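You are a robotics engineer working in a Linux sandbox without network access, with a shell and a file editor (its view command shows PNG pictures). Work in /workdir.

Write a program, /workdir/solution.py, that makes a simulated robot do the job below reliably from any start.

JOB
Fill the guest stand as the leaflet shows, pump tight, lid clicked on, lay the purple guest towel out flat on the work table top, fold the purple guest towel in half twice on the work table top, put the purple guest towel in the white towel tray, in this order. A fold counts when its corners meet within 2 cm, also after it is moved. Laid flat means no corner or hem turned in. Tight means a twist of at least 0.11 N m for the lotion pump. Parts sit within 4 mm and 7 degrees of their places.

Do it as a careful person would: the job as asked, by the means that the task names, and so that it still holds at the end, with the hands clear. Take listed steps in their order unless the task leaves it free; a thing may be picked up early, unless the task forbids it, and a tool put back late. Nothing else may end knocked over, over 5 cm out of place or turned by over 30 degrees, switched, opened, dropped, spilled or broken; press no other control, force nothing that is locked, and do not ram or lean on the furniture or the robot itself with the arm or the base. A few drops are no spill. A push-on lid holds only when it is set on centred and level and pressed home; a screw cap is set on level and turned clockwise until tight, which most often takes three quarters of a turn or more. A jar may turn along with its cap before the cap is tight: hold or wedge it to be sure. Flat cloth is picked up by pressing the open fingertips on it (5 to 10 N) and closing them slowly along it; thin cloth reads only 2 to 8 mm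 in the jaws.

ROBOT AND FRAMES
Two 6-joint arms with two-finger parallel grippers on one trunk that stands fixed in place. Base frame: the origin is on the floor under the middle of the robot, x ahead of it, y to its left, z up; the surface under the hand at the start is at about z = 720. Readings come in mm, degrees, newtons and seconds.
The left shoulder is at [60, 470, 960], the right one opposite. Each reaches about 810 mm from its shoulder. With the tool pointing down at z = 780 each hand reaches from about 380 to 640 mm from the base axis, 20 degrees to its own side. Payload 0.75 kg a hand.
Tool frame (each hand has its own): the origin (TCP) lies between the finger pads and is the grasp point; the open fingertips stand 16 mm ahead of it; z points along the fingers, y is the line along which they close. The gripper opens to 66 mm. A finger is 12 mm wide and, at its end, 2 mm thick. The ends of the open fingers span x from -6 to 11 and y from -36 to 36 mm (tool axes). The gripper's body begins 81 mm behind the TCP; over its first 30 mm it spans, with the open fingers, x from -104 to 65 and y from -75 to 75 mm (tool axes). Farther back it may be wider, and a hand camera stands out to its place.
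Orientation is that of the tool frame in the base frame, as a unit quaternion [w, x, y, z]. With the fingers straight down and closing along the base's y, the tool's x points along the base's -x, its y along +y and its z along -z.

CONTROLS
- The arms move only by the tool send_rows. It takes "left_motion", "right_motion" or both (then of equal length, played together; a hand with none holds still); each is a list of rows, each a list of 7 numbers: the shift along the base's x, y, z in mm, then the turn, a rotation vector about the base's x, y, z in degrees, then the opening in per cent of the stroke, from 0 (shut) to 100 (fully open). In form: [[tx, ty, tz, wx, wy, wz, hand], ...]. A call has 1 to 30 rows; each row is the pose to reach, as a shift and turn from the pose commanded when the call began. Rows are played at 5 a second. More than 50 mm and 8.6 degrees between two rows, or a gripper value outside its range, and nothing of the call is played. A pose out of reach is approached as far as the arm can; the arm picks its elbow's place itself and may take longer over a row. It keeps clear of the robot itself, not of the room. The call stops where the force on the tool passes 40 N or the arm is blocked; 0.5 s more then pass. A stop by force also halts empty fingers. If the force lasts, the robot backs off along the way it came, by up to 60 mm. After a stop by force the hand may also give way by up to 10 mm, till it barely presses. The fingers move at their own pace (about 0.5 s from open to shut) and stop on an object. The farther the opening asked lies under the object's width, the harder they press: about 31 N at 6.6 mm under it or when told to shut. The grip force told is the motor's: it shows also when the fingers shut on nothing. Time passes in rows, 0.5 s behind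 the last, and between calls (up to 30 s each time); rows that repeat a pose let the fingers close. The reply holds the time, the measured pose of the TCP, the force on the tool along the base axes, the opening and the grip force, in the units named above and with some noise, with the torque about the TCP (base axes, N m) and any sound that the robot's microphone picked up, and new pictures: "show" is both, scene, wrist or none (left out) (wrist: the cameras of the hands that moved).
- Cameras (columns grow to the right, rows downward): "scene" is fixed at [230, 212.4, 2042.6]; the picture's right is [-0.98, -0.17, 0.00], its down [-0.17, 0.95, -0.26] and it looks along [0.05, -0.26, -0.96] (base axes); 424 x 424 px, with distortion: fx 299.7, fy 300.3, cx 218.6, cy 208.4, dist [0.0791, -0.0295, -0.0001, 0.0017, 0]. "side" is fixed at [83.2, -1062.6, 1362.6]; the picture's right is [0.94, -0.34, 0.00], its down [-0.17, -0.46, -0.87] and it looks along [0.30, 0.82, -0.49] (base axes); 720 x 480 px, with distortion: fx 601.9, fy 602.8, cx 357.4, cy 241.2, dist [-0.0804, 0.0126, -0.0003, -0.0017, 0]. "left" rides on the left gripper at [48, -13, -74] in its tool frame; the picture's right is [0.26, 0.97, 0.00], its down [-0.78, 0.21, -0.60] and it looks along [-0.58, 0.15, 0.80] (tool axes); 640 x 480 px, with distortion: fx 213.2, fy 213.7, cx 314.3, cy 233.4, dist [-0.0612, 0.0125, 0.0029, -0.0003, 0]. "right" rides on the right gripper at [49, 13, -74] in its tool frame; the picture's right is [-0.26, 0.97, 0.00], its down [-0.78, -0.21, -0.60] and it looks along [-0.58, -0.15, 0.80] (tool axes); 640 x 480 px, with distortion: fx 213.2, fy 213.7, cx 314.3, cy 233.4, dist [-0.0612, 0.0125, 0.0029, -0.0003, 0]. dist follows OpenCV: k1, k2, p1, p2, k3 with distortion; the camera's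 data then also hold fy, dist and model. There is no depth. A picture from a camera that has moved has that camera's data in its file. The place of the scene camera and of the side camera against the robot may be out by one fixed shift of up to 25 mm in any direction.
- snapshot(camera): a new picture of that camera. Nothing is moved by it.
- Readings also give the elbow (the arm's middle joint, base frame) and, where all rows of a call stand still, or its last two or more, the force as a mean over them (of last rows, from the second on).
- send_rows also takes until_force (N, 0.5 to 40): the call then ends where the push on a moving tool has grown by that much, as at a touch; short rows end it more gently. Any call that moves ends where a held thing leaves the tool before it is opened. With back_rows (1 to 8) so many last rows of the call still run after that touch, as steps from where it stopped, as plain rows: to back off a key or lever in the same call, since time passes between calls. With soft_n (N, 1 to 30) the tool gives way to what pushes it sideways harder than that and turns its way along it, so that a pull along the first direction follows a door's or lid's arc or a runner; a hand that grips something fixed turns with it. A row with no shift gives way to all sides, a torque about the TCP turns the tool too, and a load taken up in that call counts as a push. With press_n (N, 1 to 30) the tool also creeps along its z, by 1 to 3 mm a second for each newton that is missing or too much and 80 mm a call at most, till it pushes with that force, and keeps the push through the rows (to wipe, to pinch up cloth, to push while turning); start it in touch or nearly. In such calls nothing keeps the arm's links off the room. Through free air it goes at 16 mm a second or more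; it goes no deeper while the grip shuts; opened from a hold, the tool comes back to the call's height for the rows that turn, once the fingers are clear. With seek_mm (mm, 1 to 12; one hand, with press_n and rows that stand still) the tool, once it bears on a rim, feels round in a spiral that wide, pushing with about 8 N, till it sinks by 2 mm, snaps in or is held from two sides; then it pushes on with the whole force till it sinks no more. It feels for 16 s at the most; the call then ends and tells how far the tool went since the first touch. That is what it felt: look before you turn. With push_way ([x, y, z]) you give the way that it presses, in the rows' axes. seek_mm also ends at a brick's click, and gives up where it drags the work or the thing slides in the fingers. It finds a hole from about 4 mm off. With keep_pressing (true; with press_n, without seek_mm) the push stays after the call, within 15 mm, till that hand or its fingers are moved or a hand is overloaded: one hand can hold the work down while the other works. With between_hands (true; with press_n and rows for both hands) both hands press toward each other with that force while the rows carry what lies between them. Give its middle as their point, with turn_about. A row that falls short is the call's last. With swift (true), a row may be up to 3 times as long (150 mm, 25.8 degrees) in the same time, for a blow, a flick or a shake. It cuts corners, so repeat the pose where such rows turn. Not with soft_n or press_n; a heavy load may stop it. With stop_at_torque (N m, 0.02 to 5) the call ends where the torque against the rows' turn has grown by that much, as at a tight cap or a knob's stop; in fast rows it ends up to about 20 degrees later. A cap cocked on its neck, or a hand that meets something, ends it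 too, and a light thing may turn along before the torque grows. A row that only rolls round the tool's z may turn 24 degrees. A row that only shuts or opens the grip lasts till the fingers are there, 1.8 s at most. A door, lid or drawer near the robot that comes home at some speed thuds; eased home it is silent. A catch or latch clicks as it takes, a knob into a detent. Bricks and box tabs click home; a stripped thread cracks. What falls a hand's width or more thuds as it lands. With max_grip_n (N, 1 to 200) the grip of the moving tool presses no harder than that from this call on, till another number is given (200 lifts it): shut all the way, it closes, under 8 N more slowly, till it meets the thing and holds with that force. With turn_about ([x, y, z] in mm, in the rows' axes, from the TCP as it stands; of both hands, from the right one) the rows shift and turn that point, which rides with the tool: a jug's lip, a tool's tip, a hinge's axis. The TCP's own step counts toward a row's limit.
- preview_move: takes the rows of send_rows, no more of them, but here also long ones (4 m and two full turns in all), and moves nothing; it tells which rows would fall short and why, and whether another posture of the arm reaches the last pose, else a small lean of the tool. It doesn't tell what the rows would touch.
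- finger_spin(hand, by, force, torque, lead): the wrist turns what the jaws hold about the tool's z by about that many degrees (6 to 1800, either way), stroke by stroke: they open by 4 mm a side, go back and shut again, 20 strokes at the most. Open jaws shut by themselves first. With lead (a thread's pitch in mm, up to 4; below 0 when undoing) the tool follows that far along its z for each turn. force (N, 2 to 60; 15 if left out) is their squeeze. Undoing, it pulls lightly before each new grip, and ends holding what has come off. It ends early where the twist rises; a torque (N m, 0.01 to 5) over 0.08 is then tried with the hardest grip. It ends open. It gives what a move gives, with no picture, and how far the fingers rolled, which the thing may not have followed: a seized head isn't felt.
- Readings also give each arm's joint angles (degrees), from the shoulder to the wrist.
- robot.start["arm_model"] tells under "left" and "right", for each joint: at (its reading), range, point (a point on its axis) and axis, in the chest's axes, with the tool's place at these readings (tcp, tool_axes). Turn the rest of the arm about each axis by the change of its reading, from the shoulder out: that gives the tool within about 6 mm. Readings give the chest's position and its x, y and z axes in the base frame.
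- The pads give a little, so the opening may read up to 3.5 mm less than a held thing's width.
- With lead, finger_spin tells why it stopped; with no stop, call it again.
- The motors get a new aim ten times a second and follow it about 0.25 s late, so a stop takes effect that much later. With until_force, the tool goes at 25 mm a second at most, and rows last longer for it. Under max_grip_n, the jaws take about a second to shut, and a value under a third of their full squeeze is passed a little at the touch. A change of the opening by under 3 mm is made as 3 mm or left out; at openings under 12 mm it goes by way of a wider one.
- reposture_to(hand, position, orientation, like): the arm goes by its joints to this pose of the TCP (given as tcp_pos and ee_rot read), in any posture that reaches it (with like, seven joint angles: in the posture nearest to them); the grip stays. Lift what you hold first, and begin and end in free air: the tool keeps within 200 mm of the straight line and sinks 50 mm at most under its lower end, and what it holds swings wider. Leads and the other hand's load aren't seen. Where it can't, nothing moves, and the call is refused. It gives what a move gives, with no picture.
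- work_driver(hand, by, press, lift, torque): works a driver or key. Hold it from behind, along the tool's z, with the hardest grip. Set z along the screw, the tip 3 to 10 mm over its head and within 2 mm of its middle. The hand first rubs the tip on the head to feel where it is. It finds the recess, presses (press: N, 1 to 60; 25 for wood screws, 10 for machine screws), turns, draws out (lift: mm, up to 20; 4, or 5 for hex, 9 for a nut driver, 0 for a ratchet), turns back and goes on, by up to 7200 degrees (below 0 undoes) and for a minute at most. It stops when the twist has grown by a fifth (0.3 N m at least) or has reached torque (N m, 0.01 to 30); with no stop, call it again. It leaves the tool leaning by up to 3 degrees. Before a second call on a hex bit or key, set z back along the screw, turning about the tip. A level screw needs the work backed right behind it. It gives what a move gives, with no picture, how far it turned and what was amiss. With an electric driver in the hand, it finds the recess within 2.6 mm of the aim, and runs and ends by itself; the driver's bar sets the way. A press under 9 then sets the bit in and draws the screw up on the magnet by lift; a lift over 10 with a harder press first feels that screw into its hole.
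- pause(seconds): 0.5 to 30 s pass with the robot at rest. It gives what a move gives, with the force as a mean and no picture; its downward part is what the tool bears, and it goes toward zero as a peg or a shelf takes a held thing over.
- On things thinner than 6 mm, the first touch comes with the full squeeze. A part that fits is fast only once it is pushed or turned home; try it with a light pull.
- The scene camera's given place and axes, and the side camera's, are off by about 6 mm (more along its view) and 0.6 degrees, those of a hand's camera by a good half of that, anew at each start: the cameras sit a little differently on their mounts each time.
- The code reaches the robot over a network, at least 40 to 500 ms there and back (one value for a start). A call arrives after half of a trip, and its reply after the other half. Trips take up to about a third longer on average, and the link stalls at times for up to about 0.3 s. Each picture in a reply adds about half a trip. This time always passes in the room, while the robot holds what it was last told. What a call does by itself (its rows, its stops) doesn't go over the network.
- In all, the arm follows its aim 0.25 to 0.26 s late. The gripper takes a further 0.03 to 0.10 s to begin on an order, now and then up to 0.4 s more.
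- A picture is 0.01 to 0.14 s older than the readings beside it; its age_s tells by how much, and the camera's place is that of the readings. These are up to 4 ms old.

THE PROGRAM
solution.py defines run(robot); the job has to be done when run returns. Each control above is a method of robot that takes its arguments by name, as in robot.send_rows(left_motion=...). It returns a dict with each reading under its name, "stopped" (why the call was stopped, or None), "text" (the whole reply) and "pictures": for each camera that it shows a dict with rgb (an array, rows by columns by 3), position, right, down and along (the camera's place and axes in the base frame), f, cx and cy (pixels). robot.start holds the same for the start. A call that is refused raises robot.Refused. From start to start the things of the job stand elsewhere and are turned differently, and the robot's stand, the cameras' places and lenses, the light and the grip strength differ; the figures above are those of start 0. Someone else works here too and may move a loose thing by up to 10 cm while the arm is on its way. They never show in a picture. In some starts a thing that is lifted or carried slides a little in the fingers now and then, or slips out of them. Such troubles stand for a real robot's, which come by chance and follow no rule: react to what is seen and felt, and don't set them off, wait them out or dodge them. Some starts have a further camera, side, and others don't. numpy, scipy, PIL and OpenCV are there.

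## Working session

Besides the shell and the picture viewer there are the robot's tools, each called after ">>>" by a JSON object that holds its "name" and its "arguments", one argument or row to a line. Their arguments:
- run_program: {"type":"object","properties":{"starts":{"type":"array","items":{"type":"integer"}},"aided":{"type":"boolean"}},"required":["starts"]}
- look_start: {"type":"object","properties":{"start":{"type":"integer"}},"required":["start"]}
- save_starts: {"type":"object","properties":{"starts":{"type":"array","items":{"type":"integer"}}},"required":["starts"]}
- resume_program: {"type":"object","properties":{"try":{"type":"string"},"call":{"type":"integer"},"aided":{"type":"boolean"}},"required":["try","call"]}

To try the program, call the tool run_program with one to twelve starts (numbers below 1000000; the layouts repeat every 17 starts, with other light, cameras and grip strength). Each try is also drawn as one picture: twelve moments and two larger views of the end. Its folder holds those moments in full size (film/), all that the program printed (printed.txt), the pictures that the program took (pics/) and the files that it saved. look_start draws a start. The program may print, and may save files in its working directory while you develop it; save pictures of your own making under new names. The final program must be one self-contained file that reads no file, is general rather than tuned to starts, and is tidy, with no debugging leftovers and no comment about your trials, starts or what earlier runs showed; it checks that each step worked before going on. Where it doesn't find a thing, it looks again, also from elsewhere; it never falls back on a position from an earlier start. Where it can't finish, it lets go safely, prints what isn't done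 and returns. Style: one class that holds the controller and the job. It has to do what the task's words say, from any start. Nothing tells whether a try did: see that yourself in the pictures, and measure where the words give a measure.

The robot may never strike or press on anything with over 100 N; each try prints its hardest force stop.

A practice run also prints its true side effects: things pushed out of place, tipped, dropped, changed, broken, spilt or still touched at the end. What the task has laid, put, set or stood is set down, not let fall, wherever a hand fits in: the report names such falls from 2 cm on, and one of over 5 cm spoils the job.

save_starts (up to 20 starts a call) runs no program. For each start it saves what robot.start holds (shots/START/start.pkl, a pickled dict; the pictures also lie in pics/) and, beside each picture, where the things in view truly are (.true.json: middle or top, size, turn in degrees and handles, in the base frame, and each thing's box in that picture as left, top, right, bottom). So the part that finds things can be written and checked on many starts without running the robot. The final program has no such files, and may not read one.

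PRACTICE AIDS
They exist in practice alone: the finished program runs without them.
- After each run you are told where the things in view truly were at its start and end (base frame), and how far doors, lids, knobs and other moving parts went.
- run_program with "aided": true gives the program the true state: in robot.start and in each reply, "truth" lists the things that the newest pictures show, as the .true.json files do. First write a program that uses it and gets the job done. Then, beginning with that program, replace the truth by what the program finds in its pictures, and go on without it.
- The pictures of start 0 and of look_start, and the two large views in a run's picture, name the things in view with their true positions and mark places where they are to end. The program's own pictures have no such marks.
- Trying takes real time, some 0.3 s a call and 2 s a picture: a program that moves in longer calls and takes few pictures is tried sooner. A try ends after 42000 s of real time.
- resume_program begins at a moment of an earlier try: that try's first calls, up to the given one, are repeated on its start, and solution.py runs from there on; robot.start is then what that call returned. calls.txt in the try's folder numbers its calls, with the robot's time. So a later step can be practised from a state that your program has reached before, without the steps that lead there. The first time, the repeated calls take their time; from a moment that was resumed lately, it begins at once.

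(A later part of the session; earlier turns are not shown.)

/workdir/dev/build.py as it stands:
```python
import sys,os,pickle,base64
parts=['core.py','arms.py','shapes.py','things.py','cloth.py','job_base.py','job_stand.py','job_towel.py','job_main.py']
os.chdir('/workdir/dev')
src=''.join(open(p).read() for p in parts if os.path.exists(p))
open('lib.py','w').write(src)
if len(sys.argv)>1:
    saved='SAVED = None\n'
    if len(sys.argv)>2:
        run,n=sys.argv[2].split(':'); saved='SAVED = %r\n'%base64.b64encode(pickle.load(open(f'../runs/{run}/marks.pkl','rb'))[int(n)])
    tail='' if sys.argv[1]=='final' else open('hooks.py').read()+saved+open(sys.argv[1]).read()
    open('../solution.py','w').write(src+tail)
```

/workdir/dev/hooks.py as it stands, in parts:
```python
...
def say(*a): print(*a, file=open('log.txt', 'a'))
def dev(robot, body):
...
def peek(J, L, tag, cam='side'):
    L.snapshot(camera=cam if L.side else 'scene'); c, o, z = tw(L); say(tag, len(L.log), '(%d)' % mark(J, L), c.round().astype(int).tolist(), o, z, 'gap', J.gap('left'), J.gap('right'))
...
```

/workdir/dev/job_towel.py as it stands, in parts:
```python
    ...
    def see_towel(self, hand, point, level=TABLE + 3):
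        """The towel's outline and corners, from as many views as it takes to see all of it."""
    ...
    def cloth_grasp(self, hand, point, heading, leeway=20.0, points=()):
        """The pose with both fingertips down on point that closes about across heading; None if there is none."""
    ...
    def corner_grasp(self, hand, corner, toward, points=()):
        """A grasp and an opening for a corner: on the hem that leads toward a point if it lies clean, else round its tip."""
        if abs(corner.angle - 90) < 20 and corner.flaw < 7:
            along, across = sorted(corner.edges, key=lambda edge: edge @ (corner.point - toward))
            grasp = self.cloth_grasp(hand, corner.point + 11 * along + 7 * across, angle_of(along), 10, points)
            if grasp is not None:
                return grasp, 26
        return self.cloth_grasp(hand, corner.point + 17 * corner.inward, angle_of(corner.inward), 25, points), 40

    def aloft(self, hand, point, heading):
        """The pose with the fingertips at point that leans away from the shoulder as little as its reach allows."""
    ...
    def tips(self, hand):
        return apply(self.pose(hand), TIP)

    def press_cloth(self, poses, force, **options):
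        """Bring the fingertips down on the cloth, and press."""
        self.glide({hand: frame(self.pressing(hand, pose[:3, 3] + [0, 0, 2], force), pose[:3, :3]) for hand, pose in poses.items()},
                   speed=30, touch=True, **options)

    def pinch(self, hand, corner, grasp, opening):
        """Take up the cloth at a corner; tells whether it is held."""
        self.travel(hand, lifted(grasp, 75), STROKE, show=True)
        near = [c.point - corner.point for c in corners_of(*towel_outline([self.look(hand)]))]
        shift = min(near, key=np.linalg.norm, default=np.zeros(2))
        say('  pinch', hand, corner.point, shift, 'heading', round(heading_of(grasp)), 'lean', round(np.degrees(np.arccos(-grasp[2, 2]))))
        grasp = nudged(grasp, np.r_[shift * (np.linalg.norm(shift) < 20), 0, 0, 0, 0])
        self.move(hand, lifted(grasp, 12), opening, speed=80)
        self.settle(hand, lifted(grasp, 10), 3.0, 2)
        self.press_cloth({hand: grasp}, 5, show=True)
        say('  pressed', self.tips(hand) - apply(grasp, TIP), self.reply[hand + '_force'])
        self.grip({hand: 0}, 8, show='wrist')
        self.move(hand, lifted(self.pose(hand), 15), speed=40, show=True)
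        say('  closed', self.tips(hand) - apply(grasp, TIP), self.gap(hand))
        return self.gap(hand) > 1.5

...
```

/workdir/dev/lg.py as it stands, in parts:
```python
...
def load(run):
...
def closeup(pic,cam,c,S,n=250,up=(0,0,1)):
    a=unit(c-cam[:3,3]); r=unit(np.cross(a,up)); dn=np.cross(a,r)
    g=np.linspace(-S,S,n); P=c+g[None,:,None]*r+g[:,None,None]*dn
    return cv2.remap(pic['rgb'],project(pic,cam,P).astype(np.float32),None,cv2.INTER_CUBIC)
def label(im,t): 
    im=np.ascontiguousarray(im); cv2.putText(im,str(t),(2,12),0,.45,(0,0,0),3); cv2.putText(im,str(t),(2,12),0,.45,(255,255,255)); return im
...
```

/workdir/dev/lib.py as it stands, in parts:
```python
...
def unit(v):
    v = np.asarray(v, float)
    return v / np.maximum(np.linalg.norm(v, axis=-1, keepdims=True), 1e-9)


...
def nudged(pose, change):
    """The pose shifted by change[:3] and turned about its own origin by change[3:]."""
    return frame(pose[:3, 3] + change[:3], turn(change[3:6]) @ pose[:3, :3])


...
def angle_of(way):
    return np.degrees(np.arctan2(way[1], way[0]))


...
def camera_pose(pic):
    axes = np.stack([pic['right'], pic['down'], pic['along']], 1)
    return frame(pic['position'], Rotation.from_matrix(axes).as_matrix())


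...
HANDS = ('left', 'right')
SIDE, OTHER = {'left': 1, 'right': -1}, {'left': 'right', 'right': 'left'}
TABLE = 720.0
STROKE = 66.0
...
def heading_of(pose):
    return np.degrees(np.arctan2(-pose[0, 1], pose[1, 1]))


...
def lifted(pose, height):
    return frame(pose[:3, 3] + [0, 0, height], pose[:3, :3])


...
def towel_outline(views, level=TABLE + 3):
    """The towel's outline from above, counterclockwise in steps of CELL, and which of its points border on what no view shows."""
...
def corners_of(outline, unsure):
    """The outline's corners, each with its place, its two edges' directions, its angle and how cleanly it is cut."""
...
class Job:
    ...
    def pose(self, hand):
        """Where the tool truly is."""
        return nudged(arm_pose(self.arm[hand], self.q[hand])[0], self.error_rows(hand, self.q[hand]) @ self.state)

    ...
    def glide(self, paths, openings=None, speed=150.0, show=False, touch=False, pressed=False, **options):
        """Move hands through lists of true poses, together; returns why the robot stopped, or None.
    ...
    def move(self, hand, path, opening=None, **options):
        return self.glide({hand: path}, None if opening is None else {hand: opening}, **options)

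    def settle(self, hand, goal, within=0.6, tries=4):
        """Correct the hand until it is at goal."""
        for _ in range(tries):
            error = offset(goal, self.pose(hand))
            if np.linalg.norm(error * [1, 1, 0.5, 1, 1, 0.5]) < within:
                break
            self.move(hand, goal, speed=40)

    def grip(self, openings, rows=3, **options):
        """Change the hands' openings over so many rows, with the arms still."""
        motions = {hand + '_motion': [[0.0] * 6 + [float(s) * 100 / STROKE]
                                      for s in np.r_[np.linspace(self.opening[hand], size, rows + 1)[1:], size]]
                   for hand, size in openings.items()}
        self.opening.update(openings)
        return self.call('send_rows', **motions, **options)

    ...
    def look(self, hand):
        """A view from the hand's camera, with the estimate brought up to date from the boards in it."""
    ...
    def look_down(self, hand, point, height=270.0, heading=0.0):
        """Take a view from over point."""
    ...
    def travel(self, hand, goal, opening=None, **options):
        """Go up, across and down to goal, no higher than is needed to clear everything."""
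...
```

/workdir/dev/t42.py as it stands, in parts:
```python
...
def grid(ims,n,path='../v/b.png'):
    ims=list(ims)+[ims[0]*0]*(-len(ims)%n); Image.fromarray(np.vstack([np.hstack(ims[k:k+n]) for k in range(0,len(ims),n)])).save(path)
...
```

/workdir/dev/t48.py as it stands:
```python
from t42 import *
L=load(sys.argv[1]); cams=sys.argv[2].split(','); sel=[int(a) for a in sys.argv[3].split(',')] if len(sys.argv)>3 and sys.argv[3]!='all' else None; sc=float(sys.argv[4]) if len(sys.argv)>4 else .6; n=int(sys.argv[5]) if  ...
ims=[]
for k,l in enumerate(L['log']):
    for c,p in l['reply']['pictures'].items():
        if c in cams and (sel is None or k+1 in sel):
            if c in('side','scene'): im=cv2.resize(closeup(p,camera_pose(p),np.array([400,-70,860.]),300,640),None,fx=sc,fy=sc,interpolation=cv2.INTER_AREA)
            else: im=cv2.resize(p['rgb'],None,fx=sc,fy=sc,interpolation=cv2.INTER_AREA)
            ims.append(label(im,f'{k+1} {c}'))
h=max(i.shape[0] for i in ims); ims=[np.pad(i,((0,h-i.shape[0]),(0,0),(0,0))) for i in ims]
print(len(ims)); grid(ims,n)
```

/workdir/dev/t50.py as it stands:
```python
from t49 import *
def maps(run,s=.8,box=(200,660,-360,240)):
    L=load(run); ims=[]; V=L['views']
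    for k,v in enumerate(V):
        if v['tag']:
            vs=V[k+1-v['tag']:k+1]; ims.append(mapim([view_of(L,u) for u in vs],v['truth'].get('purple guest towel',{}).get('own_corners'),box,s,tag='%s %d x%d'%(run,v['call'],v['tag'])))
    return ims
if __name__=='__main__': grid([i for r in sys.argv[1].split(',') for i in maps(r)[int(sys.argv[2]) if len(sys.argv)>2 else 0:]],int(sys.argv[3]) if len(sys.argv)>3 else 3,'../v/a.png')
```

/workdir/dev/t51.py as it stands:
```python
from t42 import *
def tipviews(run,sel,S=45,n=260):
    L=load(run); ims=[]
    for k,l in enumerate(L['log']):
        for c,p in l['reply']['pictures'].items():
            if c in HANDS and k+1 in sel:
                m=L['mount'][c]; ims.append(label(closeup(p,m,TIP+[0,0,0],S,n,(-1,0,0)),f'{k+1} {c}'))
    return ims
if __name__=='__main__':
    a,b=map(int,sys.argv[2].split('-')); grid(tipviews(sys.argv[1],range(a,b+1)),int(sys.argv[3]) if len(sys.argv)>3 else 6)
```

```bash
cd /workdir/dev; sed -n 258,362p job_stand.py; cat t49.py t42.py; grep -n "def hand_boxes" -A40 things.py; grep -n "BOARDS" -B1 -A4 shapes.py | head -40
```

```text
    def align(self, target, heading, within, under=None):
        """Bring the load's foot to target(), by sight; under is the thing that it is to go onto."""
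        for _ in range(6):
            view = self.look('right')
            if not self.see_load(view):
                raise Slipped(f'the {self.load} slipped')
            if under:
                foot, share = self.check(under, view)
                say('    under', round(share, 2), foot - self.where(under))
                if share > 0.3 and np.linalg.norm(foot - self.where(under)) < 3:
                    self.note(under, np.r_[foot[:2], self.where(under)[2]])
            goal, miss = self.holding(target(), heading), self.load_foot() - target()
            if np.hypot(*miss[:2]) < within and abs(miss[2]) < 2 and np.abs(offset(goal, self.pose('right'))[3:]).max() < 1:
                break
            self.move('right', nudged(goal, np.r_[miss * 0.15, 0, 0, 0]), speed=40, show=True)
        say('  aligned', _, miss)

    def carry(self, target, rise, skip=(), headings=range(-120, 121, 10)):
        """Carry the load until its foot hovers by rise over target; gives the hand's heading."""
        poses = [(abs(heading) / 30, self.holding(target, heading)) for heading in headings]
        best = self.roomiest(poses, min(STROKE, self.gap('right') + 14), skip, rise + 25)
        self.travel('right', lifted(best, rise), speed=100, show=True)
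        return next(heading for heading, (_, pose) in zip(headings, poses) if pose is best)

    def lower(self, foot, heading):
        """Lower the load toward foot, with the soft arm as a spring; gives how far above it the load has stayed."""
        self.move('right', self.holding(foot, heading), speed=25, touch=True)
        return self.load_foot()[2] - foot[2]

    def insert(self, place, depth, heading, within=0.7, under=None, force=2.5, probe=1.5):
        """Lower the load onto place(), which lies by depth under the rim that it has to pass.

        Where the camera tells the distance poorly, further tries lie by probe nearer and farther."""
        for shift in (0, -1, 1, 0, -2, 2, -1, 1):
            def seat():
                return place() + shift * probe * turn([0, 0, heading])[:, 0]

            self.align(lambda: seat() + [0, 0, depth + 4], heading, within, under)
            entry = min(depth + 2, 8)
            left = self.lower(seat() + [0, 0, depth - entry], heading)
            say('  lowered', left, self.load_foot() - seat(), self.reply['right_force'])
            if left < entry - 3:
                self.lower(self.pressing('right', seat(), force), heading)
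                say('  seated', self.load_foot() - seat(), self.reply['right_force'])
                if self.load_foot()[2] < seat()[2] + max(2.5, min(5, depth / 2)):
                    return
            self.move('right', self.holding(seat() + [0, 0, depth + 5], heading), speed=40, show=True)
        raise Trouble(f'the {self.load} would not go into its place')

    def let_go(self):
        """Open the fingers and draw the hand up clear of the load."""
        name, top = self.load, BULK[self.load][1]
        self.move('right', self.pose('right'))
        self.note(name, self.load_foot())
        self.load = None
        self.grip({'right': min(STROKE, self.gap('right') + 14)}, 4)
        tips = apply(self.pose('right'), TIP)[2]
        self.move('right', lifted(self.pose('right'), self.where(name)[2] + top + 15 - tips), speed=70, show=True)

    # ------------------------------------------------------------ filling the stand

    def place_of(self, name):
        """Where the foot of a thing belongs."""
        well, height = PLACES[name]
        return apply(self.board('stand'), [*WELLS[well][:2], STAND_TOP - WELL_DEPTH + height])

    def seat(self, name):
        """Stand a thing in its well."""
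        self.pick(name, self.place_of(name))
        heading = self.carry(self.place_of(name), WELL_DEPTH + 12)
        self.insert(lambda: self.place_of(name), WELL_DEPTH, heading)
        self.empty.discard(name)
        self.let_go()
        foot, share = self.check(name, self.look('right'), self.place_of(name))
        say('check', foot - self.place_of(name), share)
        if share > 0.4 and np.linalg.norm(foot - self.place_of(name)) < 2.5:
            self.note(name, (foot + self.place_of(name)) / 2)
        else:
            self.note(name, self.place_of(name))

    def park(self, name, grasp=None):
        """Set a thing aside on the emptiest spot of the tray, out of the way of the hand at grasp."""
        radius, top = BULK[name]

        def room_at(p):
            gaps = [np.hypot(p[0] - x, p[1] - y) - r - radius for x, y, r, _, _ in self.cylinders([name])]
            if grasp is not None:
                gaps.append(self.room('right', grasp, 22, surface_of([(p[0], p[1], radius, p[2], p[2] + top)])))
            return min(gaps)

        spot = max(apply(self.board('blue tray'), [(x, y, TRAY_FLOOR) for x in range(-20, 53, 4) for y in range(-72, 73, 4)]), key=room_at)
        self.pick(name, spot)
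        heading = self.carry(spot, 12)
        self.align(lambda: spot + [0, 0, 6], heading, 3)
        say('  parked', self.lower(spot - [0, 0, 4], heading))
        self.let_go()

    def lay_soap(self):
        self.pick('soap', self.place_of('soap'))
        heading = self.carry(self.place_of('soap'), 22, ['dish'])
        self.insert(lambda: self.place_of('soap'), 8, heading, 1.2)
        self.let_go()

    def close_pot(self):
from t42 import *
def ortho(v,box=(180,640,-400,250),s=1.0,level=723):
    x,y=np.meshgrid(np.arange(box[1],box[0],-1/s),np.arange(box[3],box[2],-1/s),indexing='ij')
    px=project(v.pic,v.cam,np.stack([x,y,level+0*x],-1)); im=sample(v.pic['rgb'],px,cv2.BORDER_CONSTANT); ok=sample(1-v.hidden,px,cv2.BORDER_CONSTANT)>0
    return im,ok
def mapim(vs,truth=None,box=(180,640,-400,250),s=1.0,level=723,tag='',verbose=True):
    im,ok=ortho(vs[0],box,s,level)
    for v in vs[1:]:
        a,b=ortho(v,box,s,level); im[~ok]=a[~ok]; ok|=b
    im=np.ascontiguousarray(im); P=lambda p:(int(round((box[3]-p[1])*s)),int(round((box[1]-p[0])*s)))
    o,u=towel_outline(vs,level)
    for p,b in zip(o[::2],u[::2]): cv2.circle(im,P(p),0,(255,0,0) if b else (0,255,0),-1)
    cs=corners_of(o,u) if len(o)>40 else []
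    for c in cs:
        cv2.circle(im,P(c.point),4,(255,255,0),1); cv2.putText(im,'%d/%.0f'%(c.angle,c.flaw),P(c.point-14*c.inward),0,.4,(0,0,0),1)
    if truth is not None:
        for k,p in enumerate(truth): cv2.drawMarker(im,P(p),(255,0,0),0,7); cv2.putText(im,str(k),P(np.add(p[:2],[4,-4])),0,.35,(255,255,255),1)
    return label(im,'%s area %.2f'%(tag,area_of(o)/LONG/SHORT))
if __name__=='__main__':
    L=load(sys.argv[1]); V={v['call']:v for v in L['views']}; print(list(V))
    ims=[]
    for g in sys.argv[2].split(','):
        vs=[V[int(k)] for k in g.split('+')]; ims.append(mapim([view_of(L,v) for v in vs],vs[-1]['truth'].get('purple guest towel',{}).get('own_corners'),tag=g,s=float(sys.argv[3]) if len(sys.argv)>3 else .8))
    grid(ims,3)
from lg import *
import sys
def grid(ims,n,path='../v/b.png'):
    ims=list(ims)+[ims[0]*0]*(-len(ims)%n); Image.fromarray(np.vstack([np.hstack(ims[k:k+n]) for k in range(0,len(ims),n)])).save(path)
if __name__=='__main__':
    L=load('019_start4'); ims=[label(v['pic']['rgb'],v['call']) for v in L['views'][-5:-3]]
    L=load('019_start10'); V=[v for v in L['views'] if v['load']=='brush']; print(len(V))
    ims+=[label(v['pic']['rgb'],v['call']) for v in V[:4]+V[-1:]+L['views'][-4:-2]]
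    grid([cv2.resize(i,None,fx=.8,fy=.8,interpolation=cv2.INTER_AREA) for i in ims],3)
190:def hand_boxes(hand, opening):
191-    """Boxes, as lowest and highest corners in the tool frame, that hold the fingers, the body and the cameras."""
192-    side = 1 if hand == 'right' else -1
193-    boxes = [((-32, -76, -112), (32, 76, -79)), ((-106, -25, -140), (0, 25, -79)), ((-40, -40, -220), (40, 40, -112)),
194-             ((25, 13 * side - 17, -110), (67, 13 * side + 17, -60))]
195-    for back, front, inner, outer, low, high in ((-6, 11, 0, 4.5, 8, 16), (-9, 12, 0, 8.5, 0, 8), (-14, 16, 1.5, 17, -20, 0),
196-                                                 (-23, 22, 3.5, 27, -45, -20), (-27, 27, 6, 29, -66, -45), (-27, 27, 0, 42, -80, -66)):
197-        boxes += [((back, opening / 2 + inner, low), (front, opening / 2 + outer, high)),
198-                  ((back, -opening / 2 - outer, low), (front, -opening / 2 - inner, high))]
199-    return np.array(boxes, float)
200-
201-
202-def hand_points(hand, pose):
203-    """Points all over a hand at pose."""
204-    shares = np.array(np.meshgrid(*[(0, 0.5, 1)] * 3)).reshape(3, -1).T
205-    return apply(pose, np.concatenate([low + shares * (high - low) for low, high in hand_boxes(hand, 30)[:10]]))
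206-
207-
208-def surface_of(cylinders):
209-    """Points on upright cylinders (x, y, radius, foot, top)."""
210-    rings = [ring((x, y, z), radius, 16)[:, 0] for x, y, radius, foot, top in cylinders
211-             for z in np.linspace(foot, top, int(2 + (top - foot) / 12))]
212-    return np.concatenate(rings + [ring((x, y, top), radius / 2, 6)[:, 0] for x, y, radius, _, top in cylinders])
213-
214-
215-def room_between(boxes, pose, points):
216-    """The least distance from the points, and from the table, to boxes that are given in the frame pose."""
217-    local = apply(inverse(pose), points)[:, None]
218-    beyond = np.maximum(boxes[:, 0] - local, local - boxes[:, 1])
219-    distance = np.linalg.norm(beyond.clip(0), axis=2) + beyond.max(2).clip(None, 0)
220-    lowest = (boxes[:4] * pose[2, :3]).min(1).sum(1).min() + pose[2, 3]
221-    return min(distance.min(), lowest - TABLE)
27-SOCKET, SOCKET_DEPTH = np.array([36.1, -74.0, 50.0]), 38.0
28:BOARDS = {'stand': (66.0, 105.0, STAND_TOP), 'blue tray': (87.5, 112.5, 11.0), 'white tray': (117.5, 112.5, 30.0)}
29-
30-
31-def board_pose(place):
32-    return frame([place[0], place[1], TABLE], turn([0, 0, place[2]]))
--
36-    """Chords of a board's edges that show from eye, in its own frame, and their contrasts."""
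37:    a, b, z = BOARDS[name]
38-    corners = np.array([(a, -b, z), (a, b, z), (-a, b, z), (-a, -b, z)])
39-    parts = []
40-    for start, end in zip(corners, np.roll(corners, -1, 0)):
41-        way = unit(end - start)
--
68-    """The likeliest places of a board in a view, from its colour."""
69:    a, b, z = BOARDS[name]
70-    cell = 5.0
71-    x, y = np.meshgrid(np.arange(100, 850, cell), np.arange(-700, 600, cell), indexing='ij')
72-    pixels = project(view.pic, view.cam, np.stack([x, y, TABLE + z + 0 * x], -1))
73-    votes = np.where(board_likeness(name, view.tint), 1, -0.6).astype(np.float32) * (1 - view.hidden)
```

View /workdir/start0/pics/000_side.png

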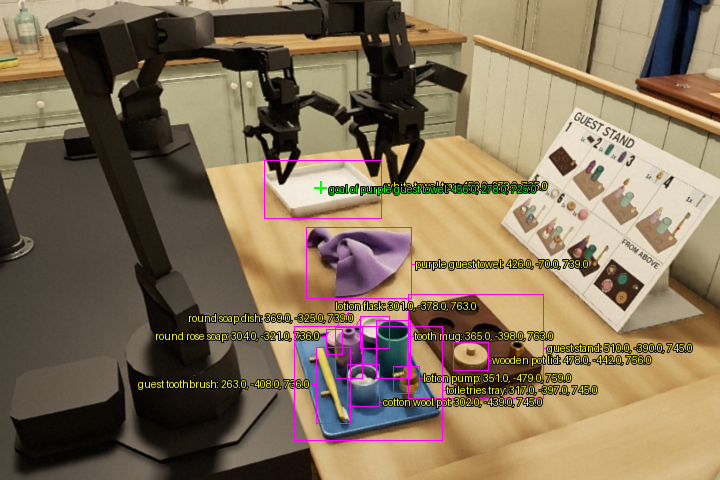

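```bash
cd /workdir/dev
python - <<'E'
s=open('job_towel.py').read()
s=s.replace("""corner.point + 11 * along + 7 * across, angle_of(along), 10, points)
            if grasp is not None:
                return grasp, 26""","""corner.point + 11 * along + 12 * across, angle_of(along), 10, points)
            if grasp is not None:
                return grasp, 40""")
s=s.replace("self.press_cloth({hand: grasp}, 5, show=True)","self.press_cloth({hand: grasp}, 7, show=True)")
open('job_towel.py','w').write(s)
E
cat > e8.py <<'E'
def near_corner(J, hand, p):
    cs = corners_of(*towel_outline([J.look(hand)])); return min(cs, key=lambda c: np.linalg.norm(c.point - p))
def body(J, L):
    F = {'left': np.array([530., 106]), 'right': np.array([499., -261])}; N = {'left': np.array([263., 108]), 'right': np.array([225., -231])}
    C = {}
    for hand in HANDS:
        J.travel(hand, lifted(J.aloft(hand, np.r_[N[hand] + [50, 0], TABLE], 90 * -SIDE[hand]), 110), STROKE, show=True); N[hand] = near_corner(J, hand, N[hand]).point
        J.travel(hand, lifted(J.cloth_grasp(hand, F[hand], 90 * -SIDE[hand], 5), 75), STROKE, show=True); C[hand] = near_corner(J, hand, F[hand]); F[hand] = C[hand].point
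    say(N, F); peek(J, L, 'flat')
    for hand in HANDS:
        if not J.pinch(hand, C[hand], *J.corner_grasp(hand, C[hand], F[OTHER[hand]])): return
    peek(J, L, 'held')
    paths = {}
    for hand in HANDS:
        way = unit(N[hand] - F[hand]); inward = unit(N[OTHER[hand]] - N[hand]); w = np.linalg.norm(N[hand] - F[hand])
        a, b = J.tips(hand)[:2], N[hand] - 19 * way + 11 * inward; h = heading_of(J.pose(hand))
        paths[hand] = [J.aloft(hand, np.r_[a + s * (b - a), TABLE + z], h) for s, z in ((0.2, 55), (0.42, 100), (0.6, 90), (0.85, 45), (1, 12))]
    J.glide({h: p[:3] for h, p in paths.items()}, speed=80); peek(J, L, 'top')
    J.glide({h: p[3:] for h, p in paths.items()}, speed=80, show=True); peek(J, L, 'down'); say([J.tips(h) for h in HANDS])
    J.grip({h: 34 for h in HANDS}, 4, show='wrist')
    J.glide({h: lifted(J.pose(h), 70) for h in HANDS}, show=True); peek(J, L, 'free')
    J.see_towel('right', [340, -70]); peek(J, L, 'end')
def run(robot): dev(robot, body)
E
python build.py e8.py 026_start0:84
```

```text
(no output)
```

>>> {"name": "resume_program", "arguments": {
  "try": "026_start0",
  "call": 84,
  "aided": true
}}

```text
start 0: the program ran to its end; ended at 269 s after 31 calls; force stops 0; side effects: none; picture: runs/028_start0/film.png
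truly, at the start (base frame, mm): guest stand middle [510.0, -390.0, 745.0], turned -90.0 degrees; round soap dish middle [369.0, -325.0, 739.0], turned -94.0 degrees; round rose soap middle [304.0, -321.0, 736.0], turned -94.0 degrees; tooth mug middle [365.0, -398.0, 763.0], turned -94.0 degrees; guest toothbrush middle [263.0, -408.0, 736.0], turned -4.0 degrees; lotion flask middle [301.0, -378.0, 763.0], turned -94.0 degrees; cotton wool pot middle [302.0, -439.0, 745.0], turned -94.0 degrees; lotion pump middle [351.0, -479.0, 759.0], turned -94.0 degrees; wooden pot lid middle [478.0, -442.0, 756.0], turned -90.0 degrees; purple guest towel middle [426.0, -70.0, 739.0], its own corners [[344.0, 19.0, 724.0], [419.0, -93.0, 723.0], [344.0, -180.0, 723.0], [556.0, -42.0, 723.0]], 30% lying open; work table top top [600.0, -38.0, 720.0], turned -90.0 degrees; guest towel tray top [456.0, 278.0, 725.0], turned -85.0 degrees; toiletries tray middle [317.0, -397.0, 745.0], turned -94.0 degrees; white towel tray middle [456.0, 278.0, 735.0], turned -85.0 degrees
truly, at the end (base frame, mm): guest stand middle [510.0, -390.0, 745.0], turned -90.0 degrees; round soap dish middle [369.0, -325.0, 739.0], turned -94.0 degrees; round rose soap middle [304.0, -321.0, 736.0], turned -94.0 degrees; tooth mug middle [365.0, -398.0, 763.0], turned -94.0 degrees; guest toothbrush middle [263.0, -408.0, 736.0], turned -4.0 degrees; lotion flask middle [301.0, -378.0, 763.0], turned -94.0 degrees; cotton wool pot middle [302.0, -439.0, 745.0], turned -94.0 degrees; lotion pump middle [351.0, -479.0, 759.0], turned -94.0 degrees; wooden pot lid middle [478.0, -442.0, 756.0], turned -90.0 degrees; purple guest towel middle [323.0, -58.0, 726.0], its own corners [[262.0, 120.0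, 732.0], [257.0, -231.0, 740.0], [274.0, -238.0, 723.0], [261.0, 117.0, 726.0]], 50% lying open; work table top top [600.0, -38.0, 720.0], turned -90.0 degrees; guest towel tray top [456.0, 278.0, 725.0], turned -85.0 degrees; white towel tray middle [456.0, 278.0, 735.0], turned -85.0 degrees; toiletries tray middle [317.0, -397.0, 745.0], turned -94.0 degrees
```

```bash
cd /workdir/dev; cat ../runs/028_start0/log.txt; python t48.py 028_start0 side all .55 3; python t50.py 028_start0 0 1
```

```text
{'left': array([256. , 123.1]), 'right': array([ 226. , -226.7])} {'left': array([530.6, 107.7]), 'right': array([ 499.3, -262.4])}
flat 6 (90) [[530, 105, 723], [503, -251, 723], [227, -224, 723], [258, 112, 726]] 0.99 727.0 gap 64.4 65.8
  pinch left [530.6 107.7] [ 0.6 -0.2] heading -92 lean 8
  pressed [ 1.8 -0.9  4.4] [-4.2, 3.9, 7.5]
  closed [ 2.3 -4.5 23.5] 2.3
  pinch right [ 499.3 -262.4] [4.5 6.6] heading 82 lean 0
  pressed [0.2 0.7 1. ] [0.0, -0.4, 10.9]
  closed [-1.3  3.3 14.6] 3.5
held 17 (101) [[521, 91, 745], [495, -240, 735], [248, -235, 723], [270, 121, 726]] 0.96 752.0 gap 2.3 3.5
top 19 (103) [[374, 97, 811], [347, -227, 807], [248, -235, 723], [270, 121, 726]] 0.57 821.0 gap 2.3 3.5
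down 21 (105) [[277, 108, 729], [251, -224, 731], [244, -234, 723], [261, 120, 726]] 0.49 744.0 gap 2.3 3.7
[array([276.6, 110.6, 729.8]), array([ 248.1, -218.7,  732.9])]
free 24 (108) [[268, 127, 730], [252, -225, 741], [264, -234, 723], [266, 124, 724]] 0.5 741.0 gap 34.5 33.8
outline 0.5 [([252, -234], 108, 4), ([391, -244], 83, 4), ([401, 111], 87, 5), ([261, 116], 92, 3)]
end 31 (115) [[262, 120, 732], [257, -231, 740], [274, -238, 723], [261, 117, 726]] 0.5 740.0 gap 65.5 66.0
6
```

View /workdir/v/b.png

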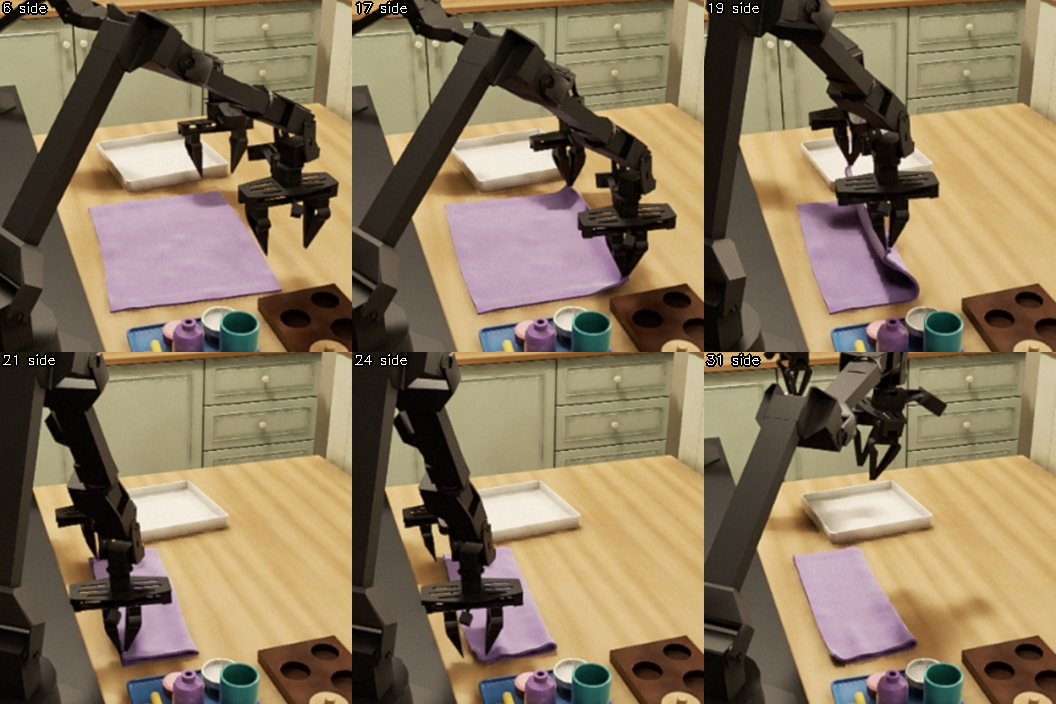

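View /workdir/v/a.png

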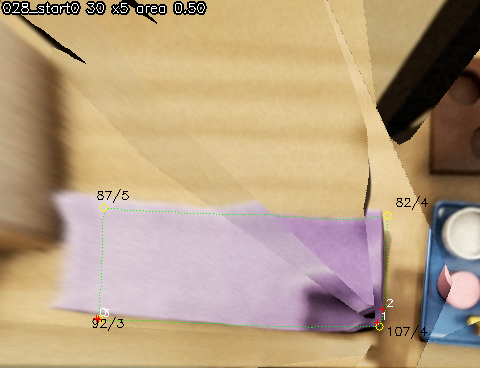

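```bash
cd /workdir/dev; cat > t52.py <<'E'
from t42 import *
# run, call list, centre x,y,z, half size: side-camera close-ups
L=load(sys.argv[1]); sel=[int(a) for a in sys.argv[2].split(',')]; c=np.array([float(a) for a in sys.argv[3].split(',')]); S=float(sys.argv[4])
grid([label(closeup(p,camera_pose(p),c,S,260),f'{k+1} {n}') for k,l in enumerate(L['log']) for n,p in l['reply']['pictures'].items() if k+1 in sel and n in ('side','scene')],4,'../v/a.png')
E
python t52.py 028_start0 17,21,24,31 290,-230,735 70; python t51.py 028_start0 8-23 6
```

```text
(no output)
```

View /workdir/v/b.png

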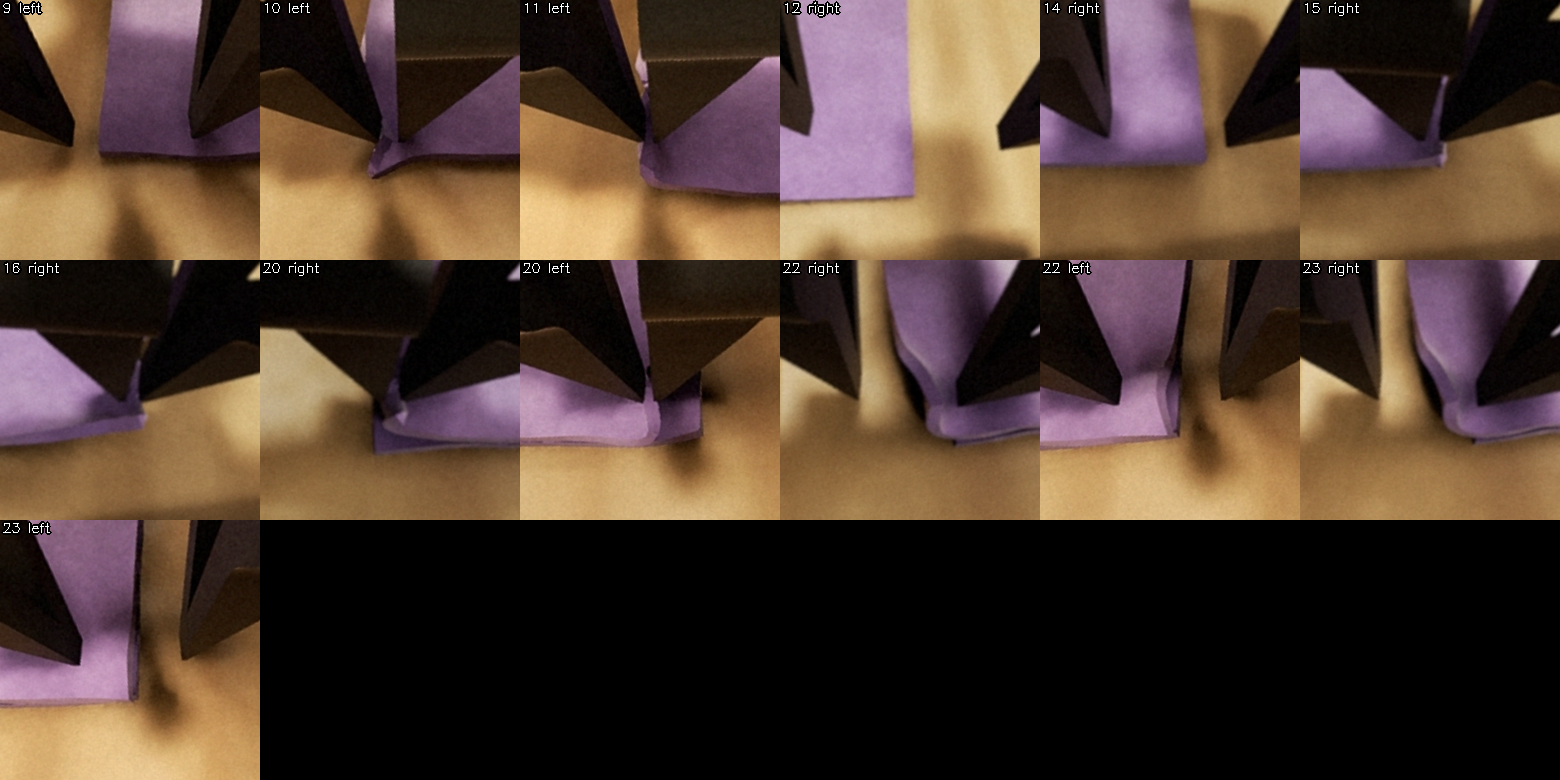

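View /workdir/v/a.png

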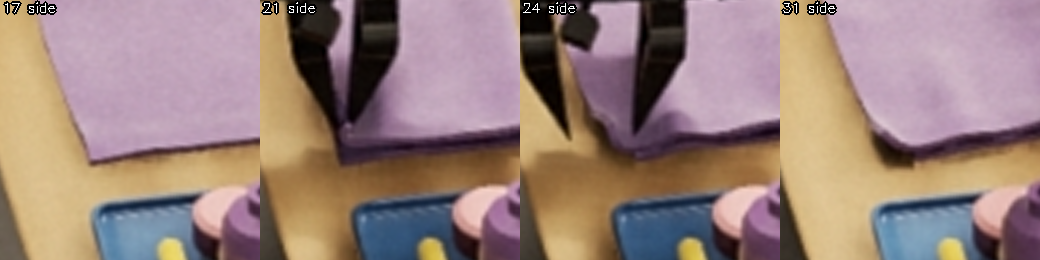

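```bash
cd /workdir/dev; cat > e9.py <<'E'
def body(J, L):
    h = 'right'; R, Lf = np.array([322., -239]), np.array([331., 113]); way = unit(Lf - R)
    g = J.cloth_grasp(h, R + 14 * way, angle_of(way) - 90, 5); say(heading_of(g), g[2, 2])
    J.travel(h, lifted(g, 60), 44, show=True); J.move(h, lifted(g, 14), speed=80); J.settle(h, lifted(g, 14), 3, 2)
    J.press_cloth({h: g}, 7, show=True); J.grip({h: 0}, 9, show='wrist'); J.move(h, lifted(J.pose(h), 15), speed=40, show=True); peek(J, L, 'held')
    a, b = J.tips(h)[:2], Lf - 15 * way; hd = heading_of(g)
    for s, z in ((0.22, 80), (0.45, 150), (0.65, 120), (0.85, 60), (1, 22)):
        J.move(h, J.aloft(h, np.r_[a + s * (b - a), TABLE + z], hd), speed=90, show=True); peek(J, L, str(s))
    J.grip({h: 16}, 2, show='wrist'); J.move(h, lifted(J.pose(h), 70), show=True); peek(J, L, 'free')
    J.look_down(h, [340, 20], 250); peek(J, L, 'end')
def run(robot): dev(robot, body)
E
python build.py e9.py 028_start0:115
```

```text
(no output)
```

>>> {"name": "resume_program", "arguments": {
  "try": "028_start0",
  "call": 115,
  "aided": true
}}

```text
start 0: the program ran to its end; ended at 308 s after 22 calls; force stops 0; side effects: none; picture: runs/029_start0/film.png
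truly, at the start (base frame, mm): guest stand middle [510.0, -390.0, 745.0], turned -90.0 degrees; round soap dish middle [369.0, -325.0, 739.0], turned -94.0 degrees; round rose soap middle [304.0, -321.0, 736.0], turned -94.0 degrees; tooth mug middle [365.0, -398.0, 763.0], turned -94.0 degrees; guest toothbrush middle [263.0, -408.0, 736.0], turned -4.0 degrees; lotion flask middle [301.0, -378.0, 763.0], turned -94.0 degrees; cotton wool pot middle [302.0, -439.0, 745.0], turned -94.0 degrees; lotion pump middle [351.0, -479.0, 759.0], turned -94.0 degrees; wooden pot lid middle [478.0, -442.0, 756.0], turned -90.0 degrees; purple guest towel middle [426.0, -70.0, 739.0], its own corners [[344.0, 19.0, 724.0], [419.0, -93.0, 723.0], [344.0, -180.0, 723.0], [556.0, -42.0, 723.0]], 30% lying open; work table top top [600.0, -38.0, 720.0], turned -90.0 degrees; guest towel tray top [456.0, 278.0, 725.0], turned -85.0 degrees; toiletries tray middle [317.0, -397.0, 745.0], turned -94.0 degrees; white towel tray middle [456.0, 278.0, 735.0], turned -85.0 degrees
truly, at the end (base frame, mm): guest stand middle [510.0, -390.0, 745.0], turned -90.0 degrees; round soap dish middle [369.0, -325.0, 739.0], turned -94.0 degrees; round rose soap middle [304.0, -321.0, 736.0], turned -94.0 degrees; tooth mug middle [365.0, -398.0, 763.0], turned -94.0 degrees; guest toothbrush middle [263.0, -408.0, 736.0], turned -4.0 degrees; lotion flask middle [301.0, -378.0, 763.0], turned -94.0 degrees; cotton wool pot middle [302.0, -439.0, 745.0], turned -94.0 degrees; lotion pump middle [351.0, -479.0, 759.0], turned -94.0 degrees; wooden pot lid middle [478.0, -442.0, 756.0], turned -90.0 degrees; purple guest towel middle [328.0, 61.0, 732.0], its own corners [[260.0, 127.0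, 730.0], [286.0, 179.0, 723.0], [306.0, 162.0, 744.0], [259.0, 124.0, 725.0]], 28% lying open; work table top top [600.0, -38.0, 720.0], turned -90.0 degrees; guest towel tray top [456.0, 278.0, 725.0], turned -85.0 degrees; white towel tray middle [456.0, 278.0, 735.0], turned -85.0 degrees; toiletries tray middle [317.0, -397.0, 745.0], turned -94.0 degrees
```

```bash
cd /workdir/dev; cat ../runs/029_start0/log.txt; sed -i 's/np.array(\[400,-70,860.\]),300,640/np.array(eval(os.environ.get("C","400,-70,860."))),float(os.environ.get("S",300)),640/; 1a import os' t48.py; C=340,-60,790. S=190 python t48.py 029_start0 side all .5 4
```

```text
-1.4646298052053766 -1.0
held 7 (122) [[259, 110, 732], [262, -236, 754], [289, -238, 731], [258, 107, 726]] 0.48 758.0 gap 65.5 6.7
0.22 9 (124) [[259, 110, 732], [269, -166, 826], [300, -177, 793], [258, 107, 726]] 0.4 826.0 gap 65.5 6.7
0.45 11 (126) [[259, 110, 732], [269, -90, 892], [299, -99, 859], [258, 107, 726]] 0.3 892.0 gap 65.5 6.7
0.65 13 (128) [[259, 110, 732], [267, -21, 865], [298, -33, 830], [258, 107, 726]] 0.28 865.0 gap 65.5 6.7
0.85 15 (130) [[259, 110, 732], [268, 42, 799], [304, 26, 770], [258, 107, 726]] 0.26 799.0 gap 65.5 6.7
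1 17 (132) [[261, 127, 730], [266, 105, 762], [308, 74, 748], [260, 124, 724]] 0.25 775.0 gap 65.5 6.4
free 20 (135) [[260, 127, 732], [264, 100, 814], [294, 84, 805], [260, 124, 726]] 0.23 826.0 gap 65.5 15.4
end 22 (137) [[260, 127, 730], [286, 179, 723], [306, 162, 744], [259, 124, 725]] 0.28 751.0 gap 65.5 66.0
8
```

View /workdir/v/b.png

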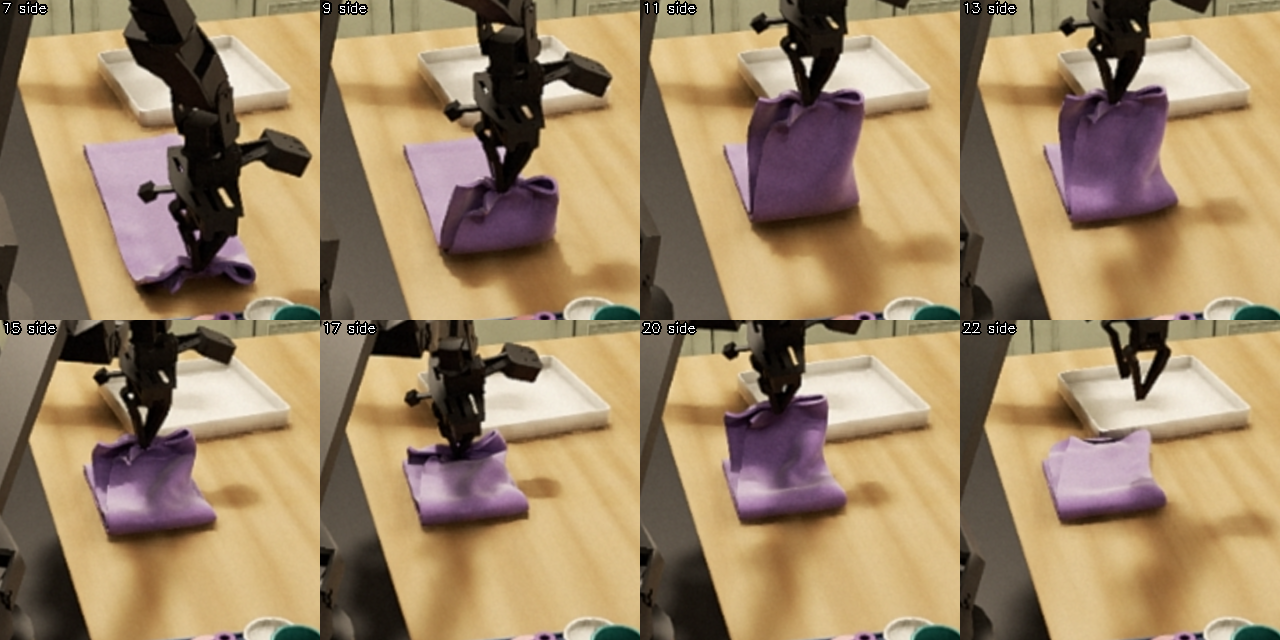

